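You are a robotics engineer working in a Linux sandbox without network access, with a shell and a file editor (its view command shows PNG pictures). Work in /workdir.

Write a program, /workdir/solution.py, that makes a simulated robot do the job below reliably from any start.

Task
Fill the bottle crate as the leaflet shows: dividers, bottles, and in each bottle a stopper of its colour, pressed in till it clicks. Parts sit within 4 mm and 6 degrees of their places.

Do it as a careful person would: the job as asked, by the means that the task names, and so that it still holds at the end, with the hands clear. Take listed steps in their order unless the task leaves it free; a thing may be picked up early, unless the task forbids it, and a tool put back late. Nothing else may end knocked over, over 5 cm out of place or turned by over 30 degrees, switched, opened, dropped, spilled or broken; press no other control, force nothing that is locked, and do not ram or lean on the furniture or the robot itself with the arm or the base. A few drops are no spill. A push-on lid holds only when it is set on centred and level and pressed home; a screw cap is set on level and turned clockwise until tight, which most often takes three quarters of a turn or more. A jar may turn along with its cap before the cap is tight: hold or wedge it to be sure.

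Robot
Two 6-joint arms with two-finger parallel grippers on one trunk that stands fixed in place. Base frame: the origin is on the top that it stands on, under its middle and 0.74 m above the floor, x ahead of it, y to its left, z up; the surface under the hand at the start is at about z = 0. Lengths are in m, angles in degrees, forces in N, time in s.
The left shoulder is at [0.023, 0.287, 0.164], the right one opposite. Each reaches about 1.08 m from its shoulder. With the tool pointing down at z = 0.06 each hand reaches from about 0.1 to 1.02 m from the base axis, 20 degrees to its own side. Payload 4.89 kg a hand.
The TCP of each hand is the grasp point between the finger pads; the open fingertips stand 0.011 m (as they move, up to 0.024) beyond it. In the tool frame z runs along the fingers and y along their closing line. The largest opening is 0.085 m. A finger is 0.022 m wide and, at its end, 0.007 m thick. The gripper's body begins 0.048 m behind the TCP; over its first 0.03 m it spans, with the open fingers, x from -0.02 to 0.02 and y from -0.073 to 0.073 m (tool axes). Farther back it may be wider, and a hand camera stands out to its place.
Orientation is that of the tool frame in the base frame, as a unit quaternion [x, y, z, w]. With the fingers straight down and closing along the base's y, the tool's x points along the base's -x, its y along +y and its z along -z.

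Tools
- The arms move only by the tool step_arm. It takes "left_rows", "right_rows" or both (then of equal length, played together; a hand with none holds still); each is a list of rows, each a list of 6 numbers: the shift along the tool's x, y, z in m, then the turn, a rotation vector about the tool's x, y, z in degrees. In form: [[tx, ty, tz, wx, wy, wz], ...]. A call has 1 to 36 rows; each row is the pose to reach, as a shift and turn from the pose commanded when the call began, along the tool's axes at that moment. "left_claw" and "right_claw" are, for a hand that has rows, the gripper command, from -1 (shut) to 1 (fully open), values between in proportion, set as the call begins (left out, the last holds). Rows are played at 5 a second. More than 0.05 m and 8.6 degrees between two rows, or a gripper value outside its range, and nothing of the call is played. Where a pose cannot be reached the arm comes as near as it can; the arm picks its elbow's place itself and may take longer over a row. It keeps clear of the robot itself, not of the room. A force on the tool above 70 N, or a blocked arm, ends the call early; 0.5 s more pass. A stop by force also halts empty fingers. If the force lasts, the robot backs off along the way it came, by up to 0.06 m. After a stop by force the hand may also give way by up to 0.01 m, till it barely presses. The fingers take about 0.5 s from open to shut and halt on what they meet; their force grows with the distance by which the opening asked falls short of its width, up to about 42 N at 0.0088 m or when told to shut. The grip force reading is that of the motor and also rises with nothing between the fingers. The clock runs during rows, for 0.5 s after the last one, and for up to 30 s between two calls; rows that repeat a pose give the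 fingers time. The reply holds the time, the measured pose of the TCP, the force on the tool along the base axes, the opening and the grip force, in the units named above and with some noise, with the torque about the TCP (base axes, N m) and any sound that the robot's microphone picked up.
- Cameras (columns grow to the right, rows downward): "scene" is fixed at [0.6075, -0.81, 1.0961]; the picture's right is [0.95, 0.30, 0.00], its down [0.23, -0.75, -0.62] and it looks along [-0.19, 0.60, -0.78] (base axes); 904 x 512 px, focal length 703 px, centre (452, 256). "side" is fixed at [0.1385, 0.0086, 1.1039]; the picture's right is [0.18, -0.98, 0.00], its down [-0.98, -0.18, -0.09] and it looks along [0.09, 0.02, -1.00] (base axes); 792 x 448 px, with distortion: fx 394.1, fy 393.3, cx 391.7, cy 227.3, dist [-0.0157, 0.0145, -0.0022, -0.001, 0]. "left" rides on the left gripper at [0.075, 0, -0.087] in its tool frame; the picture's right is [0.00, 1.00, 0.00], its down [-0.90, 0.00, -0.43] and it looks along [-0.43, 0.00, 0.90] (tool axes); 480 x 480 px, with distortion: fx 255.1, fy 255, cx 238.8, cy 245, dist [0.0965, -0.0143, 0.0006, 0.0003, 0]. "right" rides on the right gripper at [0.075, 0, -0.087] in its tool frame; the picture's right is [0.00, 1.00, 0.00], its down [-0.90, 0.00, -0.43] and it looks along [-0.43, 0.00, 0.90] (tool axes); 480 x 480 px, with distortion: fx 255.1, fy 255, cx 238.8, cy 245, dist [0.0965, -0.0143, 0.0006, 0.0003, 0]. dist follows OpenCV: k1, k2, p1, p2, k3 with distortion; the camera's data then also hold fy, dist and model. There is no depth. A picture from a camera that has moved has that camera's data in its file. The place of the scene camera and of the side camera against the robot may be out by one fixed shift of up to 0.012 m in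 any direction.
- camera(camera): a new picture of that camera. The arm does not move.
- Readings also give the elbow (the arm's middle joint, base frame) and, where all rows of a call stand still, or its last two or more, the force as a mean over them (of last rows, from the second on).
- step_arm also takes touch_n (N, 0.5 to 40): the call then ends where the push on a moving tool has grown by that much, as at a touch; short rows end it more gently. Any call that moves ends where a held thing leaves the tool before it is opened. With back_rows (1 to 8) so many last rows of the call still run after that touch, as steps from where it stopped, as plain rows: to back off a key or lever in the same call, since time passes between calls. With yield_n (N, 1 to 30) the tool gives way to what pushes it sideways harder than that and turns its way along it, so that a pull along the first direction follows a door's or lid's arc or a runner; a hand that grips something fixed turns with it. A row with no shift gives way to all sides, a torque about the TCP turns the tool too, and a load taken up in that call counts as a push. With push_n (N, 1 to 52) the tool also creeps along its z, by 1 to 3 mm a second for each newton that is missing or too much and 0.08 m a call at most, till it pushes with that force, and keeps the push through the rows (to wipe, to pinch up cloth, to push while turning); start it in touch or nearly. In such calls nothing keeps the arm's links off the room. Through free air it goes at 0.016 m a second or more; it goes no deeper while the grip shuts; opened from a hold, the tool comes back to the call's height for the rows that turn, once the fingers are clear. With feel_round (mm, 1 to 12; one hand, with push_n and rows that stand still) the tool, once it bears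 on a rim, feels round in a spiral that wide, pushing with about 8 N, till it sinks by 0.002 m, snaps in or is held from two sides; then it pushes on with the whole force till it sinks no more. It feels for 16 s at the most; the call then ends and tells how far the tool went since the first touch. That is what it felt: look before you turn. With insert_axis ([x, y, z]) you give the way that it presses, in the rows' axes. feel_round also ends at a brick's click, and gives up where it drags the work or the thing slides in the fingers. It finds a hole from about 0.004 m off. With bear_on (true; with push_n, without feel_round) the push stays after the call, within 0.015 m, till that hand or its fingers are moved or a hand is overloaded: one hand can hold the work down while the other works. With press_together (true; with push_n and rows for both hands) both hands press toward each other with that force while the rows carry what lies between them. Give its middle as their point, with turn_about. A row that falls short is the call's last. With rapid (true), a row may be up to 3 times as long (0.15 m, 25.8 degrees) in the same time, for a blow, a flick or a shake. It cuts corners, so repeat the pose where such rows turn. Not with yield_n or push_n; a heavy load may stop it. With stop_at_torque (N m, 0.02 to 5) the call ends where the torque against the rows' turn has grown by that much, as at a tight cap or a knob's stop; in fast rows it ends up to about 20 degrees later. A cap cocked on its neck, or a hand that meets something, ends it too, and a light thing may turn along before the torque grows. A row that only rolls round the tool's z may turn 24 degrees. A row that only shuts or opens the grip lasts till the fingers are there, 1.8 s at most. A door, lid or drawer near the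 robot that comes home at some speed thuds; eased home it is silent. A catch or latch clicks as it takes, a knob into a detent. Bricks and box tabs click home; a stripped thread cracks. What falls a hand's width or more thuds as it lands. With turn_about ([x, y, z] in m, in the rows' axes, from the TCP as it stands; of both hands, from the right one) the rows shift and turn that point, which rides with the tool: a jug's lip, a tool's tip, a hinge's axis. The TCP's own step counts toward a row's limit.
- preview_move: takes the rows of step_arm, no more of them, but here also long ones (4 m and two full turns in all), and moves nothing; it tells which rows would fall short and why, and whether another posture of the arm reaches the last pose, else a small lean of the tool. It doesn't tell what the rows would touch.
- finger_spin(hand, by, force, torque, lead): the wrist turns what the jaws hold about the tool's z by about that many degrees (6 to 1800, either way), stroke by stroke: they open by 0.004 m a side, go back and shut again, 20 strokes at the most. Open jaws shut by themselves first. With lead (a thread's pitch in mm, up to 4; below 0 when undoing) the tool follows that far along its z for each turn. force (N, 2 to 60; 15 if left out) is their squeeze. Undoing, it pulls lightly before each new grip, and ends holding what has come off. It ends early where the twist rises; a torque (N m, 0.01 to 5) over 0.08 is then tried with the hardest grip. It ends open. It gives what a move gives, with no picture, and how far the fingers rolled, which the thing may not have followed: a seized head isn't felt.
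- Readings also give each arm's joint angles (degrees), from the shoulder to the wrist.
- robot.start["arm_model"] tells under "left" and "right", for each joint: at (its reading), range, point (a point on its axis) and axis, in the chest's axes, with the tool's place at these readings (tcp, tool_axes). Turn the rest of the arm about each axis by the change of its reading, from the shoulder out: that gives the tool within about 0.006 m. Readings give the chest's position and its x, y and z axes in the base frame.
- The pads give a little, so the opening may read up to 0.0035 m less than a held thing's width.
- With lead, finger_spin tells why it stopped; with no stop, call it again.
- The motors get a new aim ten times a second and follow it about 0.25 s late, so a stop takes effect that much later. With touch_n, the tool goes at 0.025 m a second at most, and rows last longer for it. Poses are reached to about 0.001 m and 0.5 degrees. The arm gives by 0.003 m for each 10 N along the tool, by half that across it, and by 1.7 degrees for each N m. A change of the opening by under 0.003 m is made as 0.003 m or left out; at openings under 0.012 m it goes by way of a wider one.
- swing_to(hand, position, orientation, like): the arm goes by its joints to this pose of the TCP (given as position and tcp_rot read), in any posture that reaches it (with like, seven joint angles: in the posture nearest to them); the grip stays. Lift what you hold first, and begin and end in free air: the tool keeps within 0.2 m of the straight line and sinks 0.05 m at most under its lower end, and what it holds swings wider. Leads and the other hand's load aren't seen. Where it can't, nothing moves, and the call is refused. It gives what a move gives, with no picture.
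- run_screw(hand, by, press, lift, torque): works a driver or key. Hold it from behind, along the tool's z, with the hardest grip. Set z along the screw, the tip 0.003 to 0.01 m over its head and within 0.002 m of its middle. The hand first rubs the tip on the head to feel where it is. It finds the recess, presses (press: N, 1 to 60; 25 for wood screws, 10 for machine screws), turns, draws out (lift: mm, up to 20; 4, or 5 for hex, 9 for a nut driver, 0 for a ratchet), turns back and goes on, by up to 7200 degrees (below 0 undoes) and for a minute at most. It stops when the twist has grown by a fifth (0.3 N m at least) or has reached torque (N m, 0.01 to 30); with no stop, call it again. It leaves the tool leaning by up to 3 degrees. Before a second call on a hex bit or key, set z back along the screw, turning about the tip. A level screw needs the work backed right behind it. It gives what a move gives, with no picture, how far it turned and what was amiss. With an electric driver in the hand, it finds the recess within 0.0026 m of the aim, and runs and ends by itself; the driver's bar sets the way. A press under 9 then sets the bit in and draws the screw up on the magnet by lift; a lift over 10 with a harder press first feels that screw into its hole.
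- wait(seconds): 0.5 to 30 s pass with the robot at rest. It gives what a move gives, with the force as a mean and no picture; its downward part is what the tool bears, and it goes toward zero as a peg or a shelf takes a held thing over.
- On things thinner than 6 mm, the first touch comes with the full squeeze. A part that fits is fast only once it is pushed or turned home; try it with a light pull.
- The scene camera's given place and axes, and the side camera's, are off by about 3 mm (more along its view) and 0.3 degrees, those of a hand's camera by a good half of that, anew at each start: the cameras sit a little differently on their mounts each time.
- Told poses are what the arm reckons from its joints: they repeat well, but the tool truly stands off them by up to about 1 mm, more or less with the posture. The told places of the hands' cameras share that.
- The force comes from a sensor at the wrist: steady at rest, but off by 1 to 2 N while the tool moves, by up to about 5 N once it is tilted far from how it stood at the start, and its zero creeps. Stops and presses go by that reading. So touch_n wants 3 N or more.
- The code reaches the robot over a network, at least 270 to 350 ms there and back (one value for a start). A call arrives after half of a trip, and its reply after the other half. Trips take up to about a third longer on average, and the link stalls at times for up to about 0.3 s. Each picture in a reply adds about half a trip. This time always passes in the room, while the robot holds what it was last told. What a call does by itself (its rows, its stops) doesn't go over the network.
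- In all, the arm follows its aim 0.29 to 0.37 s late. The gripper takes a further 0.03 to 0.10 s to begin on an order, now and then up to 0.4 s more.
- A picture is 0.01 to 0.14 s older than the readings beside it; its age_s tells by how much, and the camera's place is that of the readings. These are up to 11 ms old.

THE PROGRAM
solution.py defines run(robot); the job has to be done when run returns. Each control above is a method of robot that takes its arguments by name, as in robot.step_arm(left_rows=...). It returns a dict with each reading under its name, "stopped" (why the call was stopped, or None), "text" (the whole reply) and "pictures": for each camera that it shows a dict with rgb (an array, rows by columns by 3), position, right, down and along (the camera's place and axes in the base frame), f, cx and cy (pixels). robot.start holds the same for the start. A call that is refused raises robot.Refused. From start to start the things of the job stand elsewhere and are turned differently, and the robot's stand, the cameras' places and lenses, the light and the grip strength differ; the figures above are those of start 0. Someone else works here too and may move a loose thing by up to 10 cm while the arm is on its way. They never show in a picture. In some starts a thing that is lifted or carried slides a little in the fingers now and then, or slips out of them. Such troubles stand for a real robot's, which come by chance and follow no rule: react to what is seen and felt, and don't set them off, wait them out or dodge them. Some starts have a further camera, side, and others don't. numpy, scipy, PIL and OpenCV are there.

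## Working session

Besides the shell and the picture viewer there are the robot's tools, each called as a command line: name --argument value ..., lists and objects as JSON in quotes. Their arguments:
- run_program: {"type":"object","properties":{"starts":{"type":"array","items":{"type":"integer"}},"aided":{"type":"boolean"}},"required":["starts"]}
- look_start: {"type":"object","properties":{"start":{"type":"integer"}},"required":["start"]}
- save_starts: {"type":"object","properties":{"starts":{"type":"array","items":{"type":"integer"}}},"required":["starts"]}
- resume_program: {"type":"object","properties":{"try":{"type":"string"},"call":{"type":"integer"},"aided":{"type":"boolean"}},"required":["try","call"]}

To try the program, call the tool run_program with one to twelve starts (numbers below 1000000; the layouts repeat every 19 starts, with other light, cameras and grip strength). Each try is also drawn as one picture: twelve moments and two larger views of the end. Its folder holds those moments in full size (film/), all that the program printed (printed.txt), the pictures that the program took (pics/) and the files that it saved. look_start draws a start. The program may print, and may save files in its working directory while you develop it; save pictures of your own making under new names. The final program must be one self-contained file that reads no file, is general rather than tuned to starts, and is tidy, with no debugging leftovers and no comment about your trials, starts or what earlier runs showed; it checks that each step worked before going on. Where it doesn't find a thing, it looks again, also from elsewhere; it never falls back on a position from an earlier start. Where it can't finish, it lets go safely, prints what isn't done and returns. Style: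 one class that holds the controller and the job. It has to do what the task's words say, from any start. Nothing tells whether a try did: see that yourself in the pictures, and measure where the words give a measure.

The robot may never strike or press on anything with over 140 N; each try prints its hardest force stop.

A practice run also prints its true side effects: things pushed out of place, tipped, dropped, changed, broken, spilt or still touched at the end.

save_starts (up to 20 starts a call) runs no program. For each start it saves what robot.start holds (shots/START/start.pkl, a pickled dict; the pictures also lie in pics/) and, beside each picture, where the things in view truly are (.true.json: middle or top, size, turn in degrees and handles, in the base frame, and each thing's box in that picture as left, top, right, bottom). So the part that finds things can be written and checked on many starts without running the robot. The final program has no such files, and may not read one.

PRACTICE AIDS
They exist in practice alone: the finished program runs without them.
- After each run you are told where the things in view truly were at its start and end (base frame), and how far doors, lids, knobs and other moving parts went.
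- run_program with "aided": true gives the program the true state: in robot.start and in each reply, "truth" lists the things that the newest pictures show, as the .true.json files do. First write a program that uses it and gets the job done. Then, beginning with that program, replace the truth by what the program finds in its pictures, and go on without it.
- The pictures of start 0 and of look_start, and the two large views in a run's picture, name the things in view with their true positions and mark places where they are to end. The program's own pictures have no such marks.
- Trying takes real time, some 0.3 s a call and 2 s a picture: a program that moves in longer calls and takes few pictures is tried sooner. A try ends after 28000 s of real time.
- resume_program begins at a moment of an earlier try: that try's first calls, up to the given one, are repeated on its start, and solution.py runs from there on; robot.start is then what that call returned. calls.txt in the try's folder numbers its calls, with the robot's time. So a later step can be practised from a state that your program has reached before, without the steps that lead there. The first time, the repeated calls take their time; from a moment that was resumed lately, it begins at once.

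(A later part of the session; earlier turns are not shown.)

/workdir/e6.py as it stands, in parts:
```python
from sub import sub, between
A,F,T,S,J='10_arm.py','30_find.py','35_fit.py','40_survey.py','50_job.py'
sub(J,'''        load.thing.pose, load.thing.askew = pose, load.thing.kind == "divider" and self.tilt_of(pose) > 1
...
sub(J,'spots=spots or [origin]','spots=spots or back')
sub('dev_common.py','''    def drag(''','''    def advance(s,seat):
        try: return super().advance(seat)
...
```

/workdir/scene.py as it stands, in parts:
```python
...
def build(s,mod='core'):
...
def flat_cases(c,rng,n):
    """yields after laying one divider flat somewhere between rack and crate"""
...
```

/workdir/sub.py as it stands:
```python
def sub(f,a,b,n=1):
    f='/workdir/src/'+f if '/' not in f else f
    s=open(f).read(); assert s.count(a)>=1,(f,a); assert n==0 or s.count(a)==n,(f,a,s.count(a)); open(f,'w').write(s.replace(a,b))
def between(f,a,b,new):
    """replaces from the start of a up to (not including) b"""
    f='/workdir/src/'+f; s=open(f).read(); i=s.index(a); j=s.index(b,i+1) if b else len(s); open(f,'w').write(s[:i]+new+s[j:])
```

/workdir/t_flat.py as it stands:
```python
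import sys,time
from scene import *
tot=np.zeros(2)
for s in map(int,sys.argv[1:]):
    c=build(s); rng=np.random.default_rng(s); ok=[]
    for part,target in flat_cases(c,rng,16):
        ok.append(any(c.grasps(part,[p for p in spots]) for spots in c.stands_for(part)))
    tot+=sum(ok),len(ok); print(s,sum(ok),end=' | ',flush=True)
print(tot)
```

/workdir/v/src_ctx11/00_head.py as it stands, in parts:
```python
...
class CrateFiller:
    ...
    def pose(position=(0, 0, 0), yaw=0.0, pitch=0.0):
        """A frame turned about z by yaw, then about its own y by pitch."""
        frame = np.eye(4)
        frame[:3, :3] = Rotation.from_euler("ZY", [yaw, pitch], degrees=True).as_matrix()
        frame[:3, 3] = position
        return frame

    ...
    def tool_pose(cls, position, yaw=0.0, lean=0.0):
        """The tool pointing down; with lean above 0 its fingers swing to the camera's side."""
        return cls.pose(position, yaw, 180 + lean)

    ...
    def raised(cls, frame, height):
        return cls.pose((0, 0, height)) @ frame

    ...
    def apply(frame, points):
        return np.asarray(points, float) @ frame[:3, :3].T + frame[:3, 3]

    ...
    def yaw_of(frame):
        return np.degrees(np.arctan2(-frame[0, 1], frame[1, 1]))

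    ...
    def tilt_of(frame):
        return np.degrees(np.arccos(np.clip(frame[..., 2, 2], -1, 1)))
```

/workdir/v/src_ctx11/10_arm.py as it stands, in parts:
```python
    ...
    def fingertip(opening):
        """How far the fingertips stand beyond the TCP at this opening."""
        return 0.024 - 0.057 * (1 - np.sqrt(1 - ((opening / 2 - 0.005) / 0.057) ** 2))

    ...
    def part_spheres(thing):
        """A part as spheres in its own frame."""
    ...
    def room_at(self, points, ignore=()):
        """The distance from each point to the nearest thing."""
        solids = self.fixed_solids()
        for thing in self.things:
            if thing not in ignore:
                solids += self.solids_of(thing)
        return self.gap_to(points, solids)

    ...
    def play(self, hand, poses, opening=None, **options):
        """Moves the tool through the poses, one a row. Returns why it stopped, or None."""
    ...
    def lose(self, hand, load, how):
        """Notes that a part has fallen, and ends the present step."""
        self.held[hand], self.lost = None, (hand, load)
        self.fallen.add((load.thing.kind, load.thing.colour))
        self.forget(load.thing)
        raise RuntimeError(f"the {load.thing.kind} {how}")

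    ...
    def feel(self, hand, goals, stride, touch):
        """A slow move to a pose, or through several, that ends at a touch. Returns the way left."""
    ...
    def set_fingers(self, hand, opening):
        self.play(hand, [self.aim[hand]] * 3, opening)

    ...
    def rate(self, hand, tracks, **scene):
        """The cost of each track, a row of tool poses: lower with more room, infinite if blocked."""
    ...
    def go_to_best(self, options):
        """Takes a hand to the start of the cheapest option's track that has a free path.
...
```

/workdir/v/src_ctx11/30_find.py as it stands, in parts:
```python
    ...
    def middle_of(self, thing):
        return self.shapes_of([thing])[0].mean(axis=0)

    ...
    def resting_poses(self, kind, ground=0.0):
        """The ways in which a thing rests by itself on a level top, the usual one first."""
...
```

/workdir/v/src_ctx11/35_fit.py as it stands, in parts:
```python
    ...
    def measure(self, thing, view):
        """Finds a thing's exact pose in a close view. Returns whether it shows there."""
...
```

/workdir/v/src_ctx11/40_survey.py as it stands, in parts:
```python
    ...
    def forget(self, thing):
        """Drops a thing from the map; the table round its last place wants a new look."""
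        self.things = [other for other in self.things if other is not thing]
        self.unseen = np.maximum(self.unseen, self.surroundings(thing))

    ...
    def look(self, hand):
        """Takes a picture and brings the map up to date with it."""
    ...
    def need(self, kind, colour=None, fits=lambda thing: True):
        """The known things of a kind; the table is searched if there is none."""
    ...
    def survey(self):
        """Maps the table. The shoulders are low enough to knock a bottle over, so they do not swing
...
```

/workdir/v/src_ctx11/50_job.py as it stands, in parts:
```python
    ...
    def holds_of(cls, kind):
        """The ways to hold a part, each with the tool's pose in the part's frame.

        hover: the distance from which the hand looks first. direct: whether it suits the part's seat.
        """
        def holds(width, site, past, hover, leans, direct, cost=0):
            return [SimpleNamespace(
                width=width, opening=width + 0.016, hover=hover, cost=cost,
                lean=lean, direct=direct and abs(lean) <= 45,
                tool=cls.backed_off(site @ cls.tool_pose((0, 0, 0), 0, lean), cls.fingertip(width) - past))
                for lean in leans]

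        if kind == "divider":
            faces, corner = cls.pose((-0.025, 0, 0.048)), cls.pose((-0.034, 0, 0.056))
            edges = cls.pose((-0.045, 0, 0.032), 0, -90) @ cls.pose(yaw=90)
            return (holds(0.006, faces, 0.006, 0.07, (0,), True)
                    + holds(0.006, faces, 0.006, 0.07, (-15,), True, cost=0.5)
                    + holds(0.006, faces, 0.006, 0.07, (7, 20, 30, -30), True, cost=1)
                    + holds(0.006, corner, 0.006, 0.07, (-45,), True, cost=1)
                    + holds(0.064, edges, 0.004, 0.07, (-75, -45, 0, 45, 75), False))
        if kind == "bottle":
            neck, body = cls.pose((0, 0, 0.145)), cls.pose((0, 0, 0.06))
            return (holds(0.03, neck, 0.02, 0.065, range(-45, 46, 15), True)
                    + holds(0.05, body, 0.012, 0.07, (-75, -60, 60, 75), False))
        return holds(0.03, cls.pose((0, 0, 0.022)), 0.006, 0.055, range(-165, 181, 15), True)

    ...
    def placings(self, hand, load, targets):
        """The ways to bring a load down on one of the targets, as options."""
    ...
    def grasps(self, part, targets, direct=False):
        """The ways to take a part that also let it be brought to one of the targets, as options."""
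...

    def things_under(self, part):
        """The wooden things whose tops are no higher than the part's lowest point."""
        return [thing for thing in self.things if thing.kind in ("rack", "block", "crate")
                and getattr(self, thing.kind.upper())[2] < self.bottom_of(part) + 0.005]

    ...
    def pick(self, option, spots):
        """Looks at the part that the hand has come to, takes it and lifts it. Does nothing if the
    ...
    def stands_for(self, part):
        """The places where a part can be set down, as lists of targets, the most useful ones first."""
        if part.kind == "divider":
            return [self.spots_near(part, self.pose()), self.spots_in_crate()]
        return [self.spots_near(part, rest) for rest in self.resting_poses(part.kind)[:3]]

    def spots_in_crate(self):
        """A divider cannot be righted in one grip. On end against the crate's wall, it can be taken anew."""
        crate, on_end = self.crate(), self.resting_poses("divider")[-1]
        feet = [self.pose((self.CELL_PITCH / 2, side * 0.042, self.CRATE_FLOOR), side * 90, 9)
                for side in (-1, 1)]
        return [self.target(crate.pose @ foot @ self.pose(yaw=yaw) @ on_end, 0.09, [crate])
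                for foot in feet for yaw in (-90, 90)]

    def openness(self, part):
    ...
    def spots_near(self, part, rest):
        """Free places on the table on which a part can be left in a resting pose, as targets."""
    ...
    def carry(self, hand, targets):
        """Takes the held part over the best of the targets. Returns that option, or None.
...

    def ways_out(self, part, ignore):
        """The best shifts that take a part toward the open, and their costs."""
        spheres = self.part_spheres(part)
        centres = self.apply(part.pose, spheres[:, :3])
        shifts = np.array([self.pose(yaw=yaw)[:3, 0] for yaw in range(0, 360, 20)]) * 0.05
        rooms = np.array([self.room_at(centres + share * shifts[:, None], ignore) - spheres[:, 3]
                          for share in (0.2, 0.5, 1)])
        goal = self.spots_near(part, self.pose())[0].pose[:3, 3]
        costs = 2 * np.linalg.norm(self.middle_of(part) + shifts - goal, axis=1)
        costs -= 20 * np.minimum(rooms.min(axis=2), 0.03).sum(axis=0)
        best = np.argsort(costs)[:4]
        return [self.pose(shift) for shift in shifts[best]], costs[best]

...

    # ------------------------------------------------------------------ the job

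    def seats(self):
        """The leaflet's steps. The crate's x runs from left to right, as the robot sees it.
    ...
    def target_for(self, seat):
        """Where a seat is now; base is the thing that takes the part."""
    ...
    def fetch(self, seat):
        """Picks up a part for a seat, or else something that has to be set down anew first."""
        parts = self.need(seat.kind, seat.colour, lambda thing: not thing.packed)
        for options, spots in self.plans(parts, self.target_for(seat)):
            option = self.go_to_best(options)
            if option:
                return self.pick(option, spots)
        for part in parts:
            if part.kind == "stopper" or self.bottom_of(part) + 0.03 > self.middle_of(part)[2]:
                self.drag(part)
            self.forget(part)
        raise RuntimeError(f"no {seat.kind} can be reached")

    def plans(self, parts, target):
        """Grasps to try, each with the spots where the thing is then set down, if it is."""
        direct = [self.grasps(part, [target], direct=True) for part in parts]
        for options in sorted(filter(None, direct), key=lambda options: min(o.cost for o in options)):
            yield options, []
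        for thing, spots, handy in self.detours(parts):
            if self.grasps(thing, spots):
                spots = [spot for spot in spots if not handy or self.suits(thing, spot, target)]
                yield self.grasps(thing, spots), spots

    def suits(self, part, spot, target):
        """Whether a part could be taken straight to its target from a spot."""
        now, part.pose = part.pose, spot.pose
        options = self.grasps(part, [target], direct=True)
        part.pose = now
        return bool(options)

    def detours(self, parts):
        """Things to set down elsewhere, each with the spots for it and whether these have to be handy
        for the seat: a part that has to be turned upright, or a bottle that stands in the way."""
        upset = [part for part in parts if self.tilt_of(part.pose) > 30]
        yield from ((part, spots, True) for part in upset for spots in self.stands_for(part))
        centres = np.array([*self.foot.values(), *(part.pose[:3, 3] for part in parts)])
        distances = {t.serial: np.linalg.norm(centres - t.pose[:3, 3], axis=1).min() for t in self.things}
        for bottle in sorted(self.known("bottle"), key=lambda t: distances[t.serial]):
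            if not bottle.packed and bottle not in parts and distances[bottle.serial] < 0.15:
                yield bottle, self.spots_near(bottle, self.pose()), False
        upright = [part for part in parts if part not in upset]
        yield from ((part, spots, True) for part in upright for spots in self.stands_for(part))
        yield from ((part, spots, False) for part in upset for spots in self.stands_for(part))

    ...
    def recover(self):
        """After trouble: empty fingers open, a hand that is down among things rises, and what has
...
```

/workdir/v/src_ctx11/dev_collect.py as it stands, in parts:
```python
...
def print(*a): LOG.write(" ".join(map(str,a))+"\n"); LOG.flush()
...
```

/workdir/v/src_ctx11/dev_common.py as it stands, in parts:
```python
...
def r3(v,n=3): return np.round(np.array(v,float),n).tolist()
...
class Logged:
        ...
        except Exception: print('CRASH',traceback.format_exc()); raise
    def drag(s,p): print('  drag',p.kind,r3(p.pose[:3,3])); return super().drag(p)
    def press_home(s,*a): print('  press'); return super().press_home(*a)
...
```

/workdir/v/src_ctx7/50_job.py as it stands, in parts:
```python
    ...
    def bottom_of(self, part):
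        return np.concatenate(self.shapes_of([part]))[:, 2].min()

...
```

```bash
cd /workdir && export OMP_NUM_THREADS=1 && cat > t_flat2.py <<'E'
import sys,time,collections
from scene import *
for s in map(int,sys.argv[1:]):
    c=build(s); rng=np.random.default_rng(s)
    for k,(part,target) in enumerate(flat_cases(c,rng,2)):
        spots=c.spots_in_crate(); row=[]
        suits=[c.suits(part,p,target) for p in spots]
        good=[p for p,u in zip(spots,suits) if u]
        for hand in c.HANDS:
            for hold in c.holds_of('divider'):
                if hold.direct or abs(hold.lean)<50: continue
                load=NS(thing=part,hold=hold,grip=np.linalg.inv(hold.tool))
                row.append(sum(np.isfinite([o.cost for o in c.placings(hand,load,good)])))
        print(s,k,np.int8(suits),np.array(row),end='   ')
    print()
E
time python3 t_flat2.py $(seq 0 18)
```

```text
0 0 [1 1 1 1] [0 1 1 2]   0 1 [1 1 1 1] [0 1 1 2]   
1 0 [0 1 1 1] [0 1 0 1]   1 1 [0 1 1 1] [0 1 0 1]   
2 0 [1 1 1 1] [1 1 1 1]   2 1 [1 1 1 1] [1 1 1 1]   
3 0 [1 1 1 1] [1 1 2 2]   3 1 [1 1 1 1] [1 1 2 2]   
4 0 [0 1 1 0] [0 1 1 1]   4 1 [1 1 1 0] [1 1 2 1]   
5 0 [1 1 1 0] [0 1 2 1]   5 1 [1 1 1 1] [0 1 2 2]   
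6 0 [0 0 0 0] [0 0 0 0]   6 1 [1 1 1 0] [1 1 2 1]   
7 0 [1 1 1 1] [2 2 0 1]   7 1 [1 1 1 1] [2 2 0 1]   
8 0 [1 1 1 1] [1 1 2 2]   8 1 [1 1 1 1] [1 1 2 2]   
9 0 [1 1 1 1] [1 1 1 1]   9 1 [1 1 1 1] [1 1 1 1]   
10 0 [0 1 1 1] [0 1 1 2]   10 1 [0 1 1 1] [0 1 1 2]   
11 0 [1 1 1 1] [1 1 2 2]   11 1 [1 1 1 1] [1 1 2 2]   
12 0 [1 1 1 1] [1 1 2 2]   12 1 [1 1 1 1] [1 1 2 2]   
13 0 [1 1 1 1] [1 1 2 2]   13 1 [1 1 1 1] [1 1 2 2]   
14 0 [0 0 0 0] [0 0 0 0]   14 1 [1 1 1 0] [1 1 1 1]   
15 0 [0 0 0 0] [0 0 0 0]   15 1 [0 1 1 0] [0 1 0 1]   
16 0 [0 1 1 1] [0 1 1 2]   16 1 [0 1 1 1] [0 1 1 2]   
17 0 [1 1 1 1] [1 1 1 1]   17 1 [1 1 1 1] [1 1 1 1]   
18 0 [1 0 1 0] [0 0 0 0]   18 1 [1 1 1 0] [0 0 0 0]   
real	0m17.512s
user	0m17.329s
sys	0m0.167s
```

```bash
cd /workdir && export OMP_NUM_THREADS=1 && cat sub.py && python3 - <<'E'
from sub import *
sub('50_job.py','''            edges = cls.pose((-0.045, 0, 0.032), 0, -90) @ cls.pose(yaw=90)
''','''            edges = [cls.pose((x, 0, 0.032), 0, -90) @ cls.pose(yaw=yaw)
                     for x in (-0.045, -0.028) for yaw in (-90, 90)]
''')
sub('50_job.py','''                    + holds(0.064, edges, 0.004, 0.07, (-75, -45, 0, 45, 75), False))
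''','''                    + [hold for site in edges
                       for hold in holds(0.064, site, 0.004, 0.07, (-75, -45, 0, 45, 75), False)])
''')
sub('50_job.py','''self.spots_in_crate()]''','''self.spots_at_crate()]''')
sub('50_job.py','''    def spots_in_crate(self):
        """A divider cannot be righted in one grip. On end against the crate's wall, it can be taken anew."""
        crate, on_end = self.crate(), self.resting_poses("divider")[-1]
        feet = [self.pose((self.CELL_PITCH / 2, side * 0.042, self.CRATE_FLOOR), side * 90, 9)
                for side in (-1, 1)]
        return [self.target(crate.pose @ foot @ self.pose(yaw=yaw) @ on_end, 0.09, [crate])
                for foot in feet for yaw in (-90, 90)]
''','''    def spots_at_crate(self):
        """A divider cannot be righted in one grip. On end against the crate's wall, it can be taken anew."""
        crate, on_end = self.crate(), self.resting_poses("divider")[-1]
        inside = [self.pose((self.CELL_PITCH / 2, side * 0.042, self.CRATE_FLOOR), side * 90, 9)
                  for side in (-1, 1)]
        outside = [self.pose((side * (self.CRATE[0] / 2 + 0.016), y, 0), 90 + side * 90, 9)
                   for side in (-1, 1) for y in (-0.03, 0.03)]
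        return [self.target(crate.pose @ foot @ self.pose(yaw=yaw) @ on_end, 0.09, [crate], cost)
                for feet, cost in ((inside, 0), (outside, 1)) for foot in feet for yaw in (-90, 90)]
''')
E
./mk real; sed -i 's/spots_in_crate/spots_at_crate/' t_flat2.py; (python3 t_flat.py $(seq 0 18) > /tmp/o1 &  python3 t_flat2.py $(seq 0 18) | cut -c1-150 > /tmp/o2; wait; cat /tmp/o1 /tmp/o2)
```

```text
def sub(f,a,b,n=1):
    f='/workdir/src/'+f if '/' not in f else f
    s=open(f).read(); assert s.count(a)>=1,(f,a); assert n==0 or s.count(a)==n,(f,a,s.count(a)); open(f,'w').write(s.replace(a,b))
def between(f,a,b,new):
    """replaces from the start of a up to (not including) b"""
    f='/workdir/src/'+f; s=open(f).read(); i=s.index(a); j=s.index(b,i+1) if b else len(s); open(f,'w').write(s[:i]+new+s[j:])
0 12 | 1 11 | 2 7 | 3 12 | 4 9 | 5 2 | 6 12 | 7 11 | 8 9 | 9 11 | 10 8 | 11 9 | 12 13 | 13 8 | 14 12 | 15 11 | 16 9 | 17 8 | 18 6 | [180. 304.]
0 0 [1 1 1 1 0 1 1 1 0 1 0 1] [0 1 0 1 0 0 0 0 2 2 1 3 2 1 1 2]   0 1 [1 1 1 1 0 1 1 1 0 1 0 1] [0 1 0 1 0 0 0 0 2 2 1 3 2 1 1 2]   
1 0 [0 1 1 1 0 1 0 1 1 1 1 1] [3 2 2 3 3 2 2 3 2 1 1 2 2 1 1 2]   1 1 [0 1 1 1 0 1 0 1 1 1 1 1] [3 2 2 3 3 2 2 3 2 1 1 2 2 1 1 2]   
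2 0 [1 1 1 1 0 0 1 0 1 1 1 1] [3 3 3 3 3 3 3 3 2 2 2 2 2 2 2 2]   2 1 [1 1 1 1 0 0 1 0 1 1 1 1] [3 3 3 3 3 3 3 3 2 2 2 2 2 2 2 2]   
3 0 [1 1 1 1 0 0 0 0 1 1 1 1] [1 1 1 1 1 1 1 1 2 3 2 3 1 2 1 2]   3 1 [1 1 1 1 0 0 0 0 1 1 1 1] [1 1 1 1 1 1 1 1 3 3 3 3 2 2 2 2]   
4 0 [0 1 1 0 0 0 0 0 1 0 1 0] [1 0 0 1 1 0 0 1 1 1 1 1 1 1 1 1]   4 1 [1 1 1 0 0 0 0 0 1 0 1 1] [1 1 1 1 1 1 1 1 1 2 2 1 1 2 2 1]   
5 0 [1 1 1 0 1 1 1 0 1 1 1 1] [1 3 1 3 1 3 1 3 2 4 3 3 2 4 3 3]   5 1 [1 1 1 1 1 1 1 1 1 1 1 1] [2 3 2 3 2 3 2 3 4 4 4 4 4 4 4 4]   
6 0 [0 0 0 0 0 0 0 0 1 0 1 0] [0 0 0 0 0 0 0 0 0 0 0 0 0 0 0 0]   6 1 [1 1 1 0 0 0 1 0 1 0 1 1] [1 1 1 1 1 1 1 1 1 2 2 1 1 2 1 1]   
7 0 [1 1 1 1 1 0 1 0 1 1 1 1] [2 2 2 2 1 1 1 1 0 2 0 2 0 2 0 2]   7 1 [1 1 1 1 1 0 1 0 1 1 1 1] [2 2 2 2 1 1 1 1 1 2 1 2 1 2 1 2]   
8 0 [1 1 1 1 1 1 1 1 0 1 0 1] [2 2 2 2 0 1 0 1 3 2 2 3 2 2 1 3]   8 1 [1 1 1 1 1 1 1 1 0 1 0 1] [2 2 2 2 0 1 0 1 3 2 2 3 2 2 1 3]   
9 0 [1 1 1 1 1 1 1 1 1 1 1 1] [1 1 1 1 1 1 1 1 2 2 2 2 2 2 2 2]   9 1 [1 1 1 1 1 1 1 1 1 1 1 1] [1 1 1 1 1 1 1 1 2 2 2 2 2 2 2 2]   
10 0 [0 1 1 1 0 0 0 0 1 1 1 1] [1 0 0 1 1 0 0 1 3 2 2 3 3 2 2 3]   10 1 [0 1 1 1 0 0 0 0 1 1 1 1] [1 0 0 1 1 0 0 1 3 2 2 3 3 2 2 3]   
11 0 [1 1 1 1 1 0 1 0 1 1 1 1] [1 1 1 1 1 1 1 1 3 3 3 3 3 3 3 3]   11 1 [1 1 1 1 1 0 1 0 1 1 1 1] [1 1 1 1 1 1 1 1 3 3 3 3 3 3 3 3]   
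12 0 [1 1 1 1 0 1 0 1 1 1 0 1] [1 1 1 1 1 1 1 1 3 2 2 3 3 2 2 3]   12 1 [1 1 1 1 0 1 0 1 1 1 0 1] [1 1 1 1 1 1 1 1 3 2 2 3 3 2 2 3]   
13 0 [1 1 1 1 0 0 1 1 1 1 1 1] [1 1 1 1 1 1 1 1 3 3 3 3 3 3 3 3]   13 1 [1 1 1 1 0 0 1 1 1 1 1 1] [1 1 1 1 1 1 1 1 3 3 3 3 3 3 3 3]   
14 0 [0 0 0 0 0 0 0 0 0 0 0 0] [0 0 0 0 0 0 0 0 0 0 0 0 0 0 0 0]   14 1 [1 1 1 0 0 0 0 0 1 0 0 0] [1 1 1 1 0 0 0 0 1 1 1 1 0 0 0 0]   
15 0 [0 0 0 0 0 0 0 0 0 0 0 0] [0 0 0 0 0 0 0 0 0 0 0 0 0 0 0 0]   15 1 [0 1 1 0 0 0 0 0 1 1 1 0] [1 0 0 1 1 0 0 1 1 1 1 1 1 1 1 1]   
16 0 [0 1 1 1 0 0 0 0 1 1 1 1] [1 0 0 1 1 0 0 1 2 2 1 3 2 1 1 2]   16 1 [0 1 1 1 0 0 0 0 1 1 1 1] [1 0 0 1 1 0 0 1 3 2 2 3 3 2 2 3]   
17 0 [1 1 1 1 0 1 1 1 1 1 1 1] [3 3 3 3 3 3 3 3 2 2 2 2 2 2 2 2]   17 1 [1 1 1 1 0 1 1 1 1 1 1 1] [3 3 3 3 3 3 3 3 2 2 2 2 2 2 2 2]   
18 0 [1 0 1 0 1 0 1 0 0 1 0 1] [0 0 0 0 0 0 0 0 1 0 0 1 1 0 0 1]   18 1 [1 1 1 0 1 0 1 0 0 1 0 1] [0 0 0 0 0 0 0 0 1 0 0 1 1 0 0 1]   
```

```bash
cd /workdir && sed -n 110,311p src/30_find.py
```

```text
    def judge(self, thing, clue):
        """How well a thing shows at its pose, and whether that is enough to believe in it."""
        view, main = clue.view, self.shapes_of([thing])[0]
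        window, labels = next(self.outlines(view, thing, thing.pose[None]))
        area = cv2.contourArea(cv2.convexHull(np.float32(np.clip(self.project(view, main), -3000, 3000))))
        known, votes = clue.known[window], clue.votes[0][window]
        seen = min(np.sum(self.paint(view, [main])[window] & known) / (area + 9), 1)
        gap = cv2.distanceTransform(np.uint8(labels == 0), cv2.DIST_L2, 3)
        band = (gap > 2.5) & (gap < 7) & (known | clue.covered[window])
        inside, outside, spill = (np.sum(values[part]) / (np.sum(part) + 1) for values, part in (
            (votes, (labels == 1) & known), (votes - 0.5 * (clue.covered[window] & ~known), band),
            (votes > 0.5, band)))
        least, most = {"leaflet": (0.15, 1), "stopper": (0.8, 0.12)}.get(thing.kind, (0.55, 0.3))
        fits = inside > 0.5 and outside < -0.35 and spill < most
        return SimpleNamespace(
            inside=inside, enough=seen > min(least, 0.4), fits=fits, sure=fits and seen > least,
            quality=seen ** 2 * inside * -outside / np.linalg.norm(main.mean(axis=0) - view.lens[:3, 3]))

    def guesses(self, thing, view, pixel):
        """For each way in which a thing may rest, random poses in which it would cover a pixel."""
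        corners = self.pieces_of(thing.kind, thing.colour)[0][0]
        eye, ray = view.lens[:3, 3], view.lens[:3, :3] @ self.rays[view.hand][pixel[::-1]]
        rests = self.resting_poses(thing.kind)[:None if thing.kind == "stopper" or thing.askew else 1]
        count = 300 if thing.askew else 160 // len(rests)
        for index, rest in enumerate(rests + rests * thing.askew):
            steps = np.zeros((count, 6))
            steps[:, 5] = self.random.uniform(*(-115, -65) if thing.kind == "leaflet" else (-180, 180), count)
            poses = self.shifted(rest, steps, np.zeros(3))
            if index >= len(rests):
                leans = self.random.normal(size=steps.shape) * (0, 0, 0, 25, 25, 0)
                poses = self.shifted(poses, leans, np.zeros(3))
                poses[:, 2, 3] = -np.min(poses[:, 2, :3] @ corners.T, axis=1)
            shares = self.random.dirichlet(np.full(len(corners), 3 / len(corners)), count)
            points = np.einsum("nij,nj->ni", poses[:, :3, :3], shares @ corners) + poses[:, :3, 3]
            seen = eye + (points[:, 2:] - eye[2]) / min(ray[2], -0.1) * ray
            if self.has_fallen(thing):
                rise = self.ground_under(seen) * self.random.integers(2, size=count)
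                seen += rise[:, None] / min(ray[2], -0.1) * ray
            poses[:, :3, 3] += seen - points
            poses = poses[np.all((poses[:, :2, 3] > (-0.08, -0.9)) & (poses[:, :2, 3] < 0.9), axis=1)]
            if len(poses):
                yield poses

    @staticmethod
    def shifted(poses, steps, pivot):
        """Poses shifted, and turned about a point of their own frame, by steps in the base's axes."""
        result = np.array(np.broadcast_to(poses, (len(steps), 4, 4)))
        arm = result[:, :3, :3] @ pivot
        result[:, :3, :3] = Rotation.from_rotvec(steps[:, 3:], degrees=True).as_matrix() @ result[:, :3, :3]
        result[:, :3, 3] += steps[:, :3] + arm - result[:, :3, :3] @ pivot
        return result

    def settle(self, thing, groups, clues, first_round=0):
        """Gives a thing the best pose that random steps lead to from any group of poses.

        Returns its support. The usual, upright way to rest wins a close call.
        """
        size = np.ptp(self.pieces_of(thing.kind, thing.colour)[0][0], axis=0).max()
        spread = np.repeat([min(0.2 * size, 0.03), min(1.2 / size, 30)], 3)
        spread[2:5] *= thing.askew
        kept, rounds = (4, np.arange(first_round, 6, 0.25)) if thing.askew else (3, range(first_round, 6))
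        best = -np.inf
        for pool in groups:
            scores = self.support(thing, pool, clues)
            for step in rounds:
                keep = np.argsort(-scores)[:kept]
                fresh = self.variants(thing, np.resize(pool[keep], (10 * kept, 4, 4)),
                                      spread * 0.55 ** step, clues[0].view.lens[:3, 3])
                pool = np.r_[pool[keep], fresh]
                scores = np.r_[scores[keep], self.support(thing, fresh, clues)]
            score = scores.max() * (1 if thing.askew or self.tilt_of(pool[0]) < 1 else 0.94)
            if score > best:
                best, thing.pose = score, pool[np.argmax(scores)]
        return best

    def variants(self, thing, poses, spread, eye):
        """Poses a random step away. A thing that lies askew also moves along the line of sight and
        is tried the other way round, but stays above the table."""
        corners = np.concatenate([piece for piece, _ in self.pieces_of(thing.kind, thing.colour)])
        centre = (corners.min(axis=0) + corners.max(axis=0)) / 2
        steps = self.random.normal(size=(len(poses), 6)) * spread
        if not thing.askew:
            return self.shifted(poses, steps, centre)
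        steps *= self.random.uniform(size=steps.shape) < 0.6
        sight = self.unit(poses[:, :3, :3] @ centre + poses[:, :3, 3] - eye)
        steps[:, :3] = steps[:, :3] * (0.6, 0.6, 0) + sight * steps[:, 2:3] * 2
        steps[::15] = np.c_[np.zeros_like(sight), 180 * poses[:, :3, 1]][::15]
        poses = self.shifted(poses, steps, centre)
        lowest = np.min(poses[:, 2, :3] @ corners.T, axis=1) + poses[:, 2, 3]
        poses[:, :3, 3] -= sight * np.minimum(lowest, 0)[:, None] / np.minimum(sight[:, 2:], -0.3)
        return poses

    def discover(self, view, kinds):
        """Adds the things of these kinds, all of one material, that no known thing accounts for."""
        tried = np.zeros(view.free.shape, np.uint8)
        for _ in range(8):
            samples = [self.new_thing(kind, colour) for kind, colour in kinds]
            for sample in samples:
                sample.askew = sample.kind != "stopper" and self.has_fallen(sample)
            clues = [self.clues(view, sample) for sample in samples]
            patches = cv2.morphologyEx(np.uint8(clues[0].votes[0] > 0.5), cv2.MORPH_CLOSE, np.ones((3, 3)))
            ground = np.uint8((view.maps["table"] > 0.8) | clues[0].covered)
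            beside_ground = cv2.dilate(ground, np.ones((25, 25)))
            depth = cv2.distanceTransform(patches, cv2.DIST_L2, 3) * (tried == 0) * beside_ground
            pixel = cv2.minMaxLoc(depth)[3]
            if depth.max() < {"divider": 1.8, "leaflet": 9}.get(kinds[0][0], 4.5):
                return
            cv2.circle(tried, pixel, int(4 * depth.max()) + 12, 1, -1)
            found = []
            for sample, clue in zip(samples, clues):
                score = self.settle(sample, self.guesses(sample, view, pixel), [clue])
                if sample.pose is not None:
                    verdict = self.judge(sample, clue)
                    sample.quality, sample.clues = verdict.quality, [(verdict.quality, clue)]
                    if verdict.sure and self.has_edges(view, sample):
                        found.append((score, sample))
            if found:
                self.admit(max(found, key=lambda entry: entry[0])[1])

    def has_edges(self, view, thing):
        """Wood and paper may pass for a cream bottle by their colour, but not by their edges."""
        if (thing.kind, thing.colour) != ("bottle", "cream") or thing.askew:
            return True
        return self.fit(view, thing, thing.pose, np.array([0.003, 0.003, 0, 0, 0, 0])) > 0.58

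    def overlap(self, first, second):
        """Whether two things claim the same spot."""
        small, large = sorted((first, second), key=lambda thing: self.KINDS.index(thing.kind))
        middle = self.middle_of(small)
        if first.askew or second.askew:
            return small.kind == large.kind and np.linalg.norm(middle - self.middle_of(large)) < 0.035
        on_top = self.bottom_of(small) > self.shapes_of([large])[0][:, 2].max() - 0.004
        if on_top or (small.kind, large.kind) == ("divider", "rack"):
            return False
        footprint = cv2.convexHull(np.float32(self.shapes_of([large])[0][:, :2] * 1000))
        depth = cv2.pointPolygonTest(footprint, tuple(middle[:2] * 1000), True) / 1000
        return depth > (-0.012 if small.kind == large.kind else 0)

    def admit(self, thing, doubted=False):
        """Puts a thing on the map if it is on the table and no other has a better claim to its spot.

        The larger thing wins, as a part of it may look like a smaller one, unless it is in doubt.
        """
        low, high = self.table_edges
        rivals = [other for other in self.things if other not in self.loads() and self.overlap(thing, other)]
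        beaten = any(self.KINDS.index(other.kind) >= self.KINDS.index(thing.kind)
                     or doubted and other.quality > thing.quality for other in rivals)
        if (np.all((thing.pose[:2, 3] > low) & (thing.pose[:2, 3] < high)) and not beaten
                and self.gap_to(self.shapes_of([thing])[0], self.fixed_solids()).min() > 0):
            self.things = [other for other in self.things if other not in rivals] + [thing]

    def recheck(self, view, thing):
        """Holds a known thing against a view. Returns False if the view casts doubt on it.

        Its pose is made to suit its best views. If it is plainly not at its place, it is forgotten.
        """
        clue = self.clues(view, thing)
        old = self.judge(thing, clue)
        best = sorted(thing.clues, key=lambda entry: -entry[0])[:3]
        if not old.enough or old.fits and (thing.measured or len(best) == 3 and old.quality < best[2][0]):
            return True
        before = thing.pose
        for views in ([(0, clue), *best], [(0, clue)]):
            groups = [before[None]]
            if thing.askew and len(views) > 1:
                pixel = np.clip(self.project(best[0][1].view, self.middle_of(thing)), 0, len(view.free) - 1)
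                groups += self.guesses(thing, best[0][1].view, tuple(np.int32(pixel)))
            self.settle(thing, groups, [c for _, c in views], 1 - thing.askew)
            new = self.judge(thing, clue)
            if new.fits and (len(views) > 1 or new.sure and old.inside < 0.5):
                thing.clues = [(new.quality if c is clue else q, c) for q, c in views]
                thing.quality, thing.measured = max(q for q, _ in thing.clues), False
                return True
        thing.pose = before
        if old.inside < -0.3 and not new.fits:
            self.forget(thing)
        return new.fits or thing not in self.things

    def study(self, view):
        """Brings the map up to date. A thing in doubt stays only if nothing better takes its place."""
        self.classify(view)
        self.chart(view)
        doubted = [thing for thing in list(self.things)
                   if thing not in self.loads() and not thing.packed and not self.recheck(view, thing)]
        crate_found = any(crate not in doubted for crate in self.known("crate"))
        contents = [thing for thing in self.things if thing.packed and not crate_found]
        self.things = [thing for thing in self.things if thing not in doubted + contents]
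        wooden = [(kind, None) for kind in ("crate", "block", "rack")]
        groups = [[("bottle", "red")], [("bottle", "green")], [("divider", None)],
                  wooden + [("bottle", "cream")], [("leaflet", None)], [("bottle", "cream")]]
        for kinds in groups:
            self.discover(view, kinds)
        for thing in doubted:
            if thing.kind != "stopper":
                self.admit(thing, doubted=thing.kind != "leaflet")
        self.things += contents
        self.follow_crate()
        for colour in self.COLUMNS:
            self.discover(view, [("stopper", colour)])
        for thing in doubted:
            if thing.kind == "stopper":
                self.admit(thing, doubted=True)
```

```bash
cd /workdir && export OMP_NUM_THREADS=1 && python3 - <<'E'
from sub import *
between('50_job.py','    def ways_out(self','    # ------------------------------------------------------------------ the job','''    def ways_out(self, part, ignore, target):
        """The best moves of a part over the table, each with its cost: those after which there is room
        to take it, or else those toward the open."""
        middle, spheres = self.middle_of(part), self.part_spheres(part)
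        steps = np.array([(*self.pose(yaw=yaw)[:3, 0] * far, turn)
                          for yaw in range(0, 360, 20) for far in (0.025, 0.05, 0.09, 0.14)
                          for turn in (range(-60, 61, 20) if part.kind == "divider" else [0])])
        moves = np.array([[self.pose(middle + step[:3], step[3]) @ self.pose(-middle)
                           for step in np.linspace(0, last, 8)] for last in steps])
        poses = moves @ part.pose
        centres = spheres[:, :3] @ poses[..., :3, :3].swapaxes(2, 3) + poses[..., None, :3, 3]
        rooms = self.room_at(centres, ignore) - spheres[:, 3]
        least = rooms.min(axis=2)
        goal = self.spots_near(part, self.pose())[0].pose[:3, 3]
        costs = (np.linalg.norm(steps * (5, 5, 0, 0.005), axis=1)
                 + 3 * np.linalg.norm(middle + steps[:, :3] - goal, axis=1)
                 - 30 * np.minimum(rooms[:, -1], 0.05).mean(axis=1)
                 - 50 * np.minimum(least, 0.01).mean(axis=1))
        costs += 300 * np.maximum(np.minimum(least[:, 0], 0.003) - least.min(axis=1), 0)
        order, targets = np.argsort(costs), [target, *itertools.chain(*self.stands_for(part))]
        useful = (index for index in order[:50] if self.could_take(part, poses[index, -1], targets))
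        return [(moves[index, -1], costs[index]) for index in list(itertools.islice(useful, 4)) or order[:4]]

    def pulls(self, part, target):
        """The ways to draw a part over the table, as options: under the fingertips, or a stopper also in
        any pinch that there is room for."""
        ignore, middle = [part, *self.things_under(part)], self.middle_of(part)
        spheres = self.part_spheres(part)
        top = np.max(self.apply(part.pose, spheres[:, :3])[:, 2] + spheres[:, 3])
        contacts = [(False, 0.04 * (part.kind == "divider"), top, 0, 3)]
        if part.kind == "stopper":
            low = self.bottom_of(part) + 0.008
            contacts += [(True, 0.048, low, aside, 50 * abs(aside)) for aside in (-0.008, 0, 0.008)]
        options = []
        for (move, cost), hand, (pinch, opening, height, aside, handicap) in itertools.product(
                self.ways_out(part, ignore, target), self.HANDS, contacts):
            poses = [self.tool_pose((*middle[:2], height), yaw, lean)
                     @ self.pose((aside, 0, -self.fingertip(opening)))
                     for yaw in range(0, 360, 20) for lean in (-20, 0, 20)]
            tracks = np.array([[self.raised(pose, 0.05), *self.between(pose, move @ pose, (0, 0.5, 1))]
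                               for pose in poses])
            costs = self.rate(hand, tracks, opening=opening, ignore=ignore) + cost + handicap
            options += [self.option(hand, track, cost, opening, ignore, move=move, pinch=pinch)
                        for track, cost in zip(tracks, costs)]
        return options

    def drag(self, part, option):
        """Draws a part that lies too close to something away from it. Does nothing if a first close
        look at the part changes what is known of it."""
        hand, touch = option.hand, option.track[1]
        if not part.measured and self.measure(part, self.look(hand)):
            return
        if option.pinch:
            self.feel(hand, touch, 0.003, 4)
            self.set_fingers(hand, 0)
            self.feel(hand, self.raised(option.move @ self.aim[hand], 0.003), 0.004, 8)
            self.set_fingers(hand, option.opening)
        elif self.feel(hand, self.raised(touch, -0.012), 0.002, 3):
            way = self.between(self.aim[hand], option.move @ self.aim[hand], np.linspace(0, 1, 36))
            self.play(hand, way, push_n=6 if part.kind == "divider" else 4)
        part.pose, part.clues, part.measured = option.move @ part.pose, [], False
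        self.move(hand, self.raised(self.aim[hand], 0.07), opening=0.05)
        if not self.measure(part, self.look(hand)):
            self.forget(part)

''')
sub('50_job.py','''        for options, spots in self.plans(parts, self.target_for(seat)):
            option = self.go_to_best(options)
            if option:
                return self.pick(option, spots)
        for part in parts:
            if part.kind == "stopper" or self.bottom_of(part) + 0.03 > self.middle_of(part)[2]:
                self.drag(part)
            self.forget(part)
''','''        target = self.target_for(seat)
        for options, spots in self.plans(parts, target):
            option = self.go_to_best(options)
            if option:
                return self.pick(option, spots)
        for part in parts:
            if part.kind == "stopper" or self.bottom_of(part) + 0.03 > self.middle_of(part)[2]:
                option = self.go_to_best(self.pulls(part, target))
                if option:
                    return self.drag(part, option)
        for part in parts:
            self.forget(part)
''')
sub('50_job.py','''                spots = [spot for spot in spots if not handy or self.suits(thing, spot, target)]
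''','''                spots = [spot for spot in spots
                         if not handy or self.could_take(thing, spot.pose, [target], direct=True)]
''')
between('50_job.py','    def suits(self','    def detours','')
sub('50_job.py','''    def things_under(self, part):''','''    def could_take(self, part, pose, targets, direct=False):
        """Whether there would be a grasp for a part if it were at another pose."""
        now, part.pose = part.pose, pose
        options = self.grasps(part, targets, direct)
        part.pose = now
        return bool(options)

    def things_under(self, part):''')
sub('dev_common.py',"""    def drag(s,p): print('  drag',p.kind,r3(p.pose[:3,3])); return super().drag(p)""","""    def drag(s,p,o): print('  drag',p.kind,r3(s.middle_of(p)),'by',r3(s.apply(o.move,s.middle_of(p))-s.middle_of(p)),'turn %.0f'%s.yaw_of(o.move),'pinch'*o.pinch,'cost %.2f'%o.cost); return super().drag(p,o)""")
E
./mk real; cat > t_flat3.py <<'E'
import sys,time,collections
from scene import *
tot=collections.Counter()
def takeable(c,part,target):
    for spots in c.stands_for(part):
        if c.grasps(part,spots):
            good=[p for p in spots if c.could_take(part,p.pose,[target],True)]
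            if c.grasps(part,good): return True
    return False
for s in map(int,sys.argv[1:]):
    c=build(s); rng=np.random.default_rng(s); res=[]; t0=time.time()
    for k,(part,target) in enumerate(flat_cases(c,rng,16)):
        if k%2==0: continue
        n=0
        while not takeable(c,part,target) and n<4:
            o=min(c.pulls(part,target),key=lambda o:o.cost); n+=1
            if np.isinf(o.cost): n=9; break
            m=c.middle_of(part); e=rng.normal(size=3)*[.004,.004,3]
            part.pose=c.pose(c.apply(o.move,m)+[e[0],e[1],0],e[2])@c.pose(-c.apply(o.move,m))@o.move@part.pose
        res.append(n); tot[n]+=1
    print(s,res,'%.0fs'%(time.time()-t0),flush=True)
print(sorted(tot.items()))
E
(python3 t_flat3.py $(seq 0 2 18) > /tmp/o1 &  python3 t_flat3.py $(seq 1 2 18) > /tmp/o2; wait; cat /tmp/o1 /tmp/o2)
```

```text
0 [0, 0, 0, 0, 0, 0, 0, 0] 16s
2 [0, 0, 1, 2, 0, 0, 0, 2] 35s
4 [1, 1, 0, 0, 0, 0, 0, 0] 20s
6 [0, 0, 1, 0, 0, 0, 0, 1] 20s
8 [2, 0, 1, 1, 1, 0, 2, 0] 61s
10 [2, 0, 1, 1, 1, 0, 1, 1] 35s
12 [0, 0, 2, 0, 1, 0, 1, 0] 33s
14 [1, 0, 0, 0, 0, 9, 0, 0] 22s
16 [0, 2, 0, 0, 0, 1, 0, 0] 26s
18 [0, 0, 0, 4, 2, 0, 0, 4] 60s
[(0, 52), (1, 17), (2, 8), (4, 2), (9, 1)]
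1 [2, 0, 1, 0, 0, 0, 0, 0] 22s
3 [0, 0, 1, 0, 0, 0, 0, 0] 20s
5 [0, 2, 0, 2, 1, 1, 1, 0] 42s
7 [0, 0, 0, 9, 1, 1, 0, 0] 21s
9 [0, 1, 0, 0, 0, 0, 1, 3] 34s
11 [0, 2, 0, 0, 0, 0, 0, 0] 26s
13 [0, 1, 2, 1, 0, 9, 1, 0] 35s
15 [0, 0, 0, 0, 0, 0, 0, 1] 17s
17 [1, 1, 1, 0, 3, 1, 1, 0] 60s
[(0, 45), (1, 18), (2, 5), (3, 2), (9, 2)]
```

```bash
cd /workdir && export OMP_NUM_THREADS=1 && cat > src/dev_pull_tail.py <<'E'
class Pull(Real):
    """drops a divider, then drags it several times and compares with the truth"""
    def run(s):
        s.tag='pull'; s.survey(); rng=np.random.default_rng(int(s.robot.start['pictures']['left']['rgb'].sum()))
        seat=s.seats()[1]
        try:
            for _ in range(3):
                s.fetch(seat); hand=next((h for h in s.HANDS if s.held[h]),None)
                if hand: break
            L=s.held[hand]; spots=s.spots_near(L.thing,s.pose(( 0,0,0.03))@s.pose(yaw=90)@s.pose(pitch=8)@s.pose(yaw=-90)); o=s.carry(hand,spots)
            s.set_fingers(hand,0.05); s.held[hand]=None; s.move(hand,s.raised(s.aim[hand],0.1))
            try: s.lose(hand,L,'dropped')
            except RuntimeError: s.recover()
            for k in range(5):
                part=max(s.need('divider',None,lambda t:s.tilt_of(t.pose)>30),key=lambda t:s.tilt_of(t.pose))
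                m=s.middle_of(part); far=rng.choice([.03,.06,.1]); turn=rng.choice([-60,-40,-20,0,20,40,60])
                def ways(part,ignore,target):
                    W=[]
                    for yaw in range(0,360,30):
                        M=s.pose(m+s.pose(yaw=yaw)[:3,0]*far,turn)@s.pose(-m)
                        sp=s.part_spheres(part); W.append((M,-20*min(s.room_at(s.apply(M@part.pose,sp[:,:3]),ignore).min(),.03)))
                    return sorted(W,key=lambda w:w[1])[:3]
                s.ways_out=ways
                o=s.go_to_best(s.pulls(part,s.target_for(seat)))
                if not part.measured: s.measure(part,s.look(o.hand))
                part.measured=True; before=part.pose.copy(); want=o.move@before; b=s.middle_of(part); s.drag(part,o)
                T=[t for t in s.robot.truth if 'divider' in t['name'] and t['tilt']>30]
                got=s.middle_of(part); R=part.pose[:3,:3]@before[:3,:3].T
                print('PULL far',far,'turn',turn,'lean %.0f'%(180-s.tilt_of(o.track[1])),'kept',part in s.things,'miss',r3((got-s.apply(o.move,b))*1e3,0),'turned %.0f'%np.degrees(np.arctan2(R[1,0],R[0,0])),[(t['centre'],t['yaw']) for t in T])
        except Exception: print('OOPS',traceback.format_exc())
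CLS=Pull
E
./mk real pull
```

```text
(no output)
```

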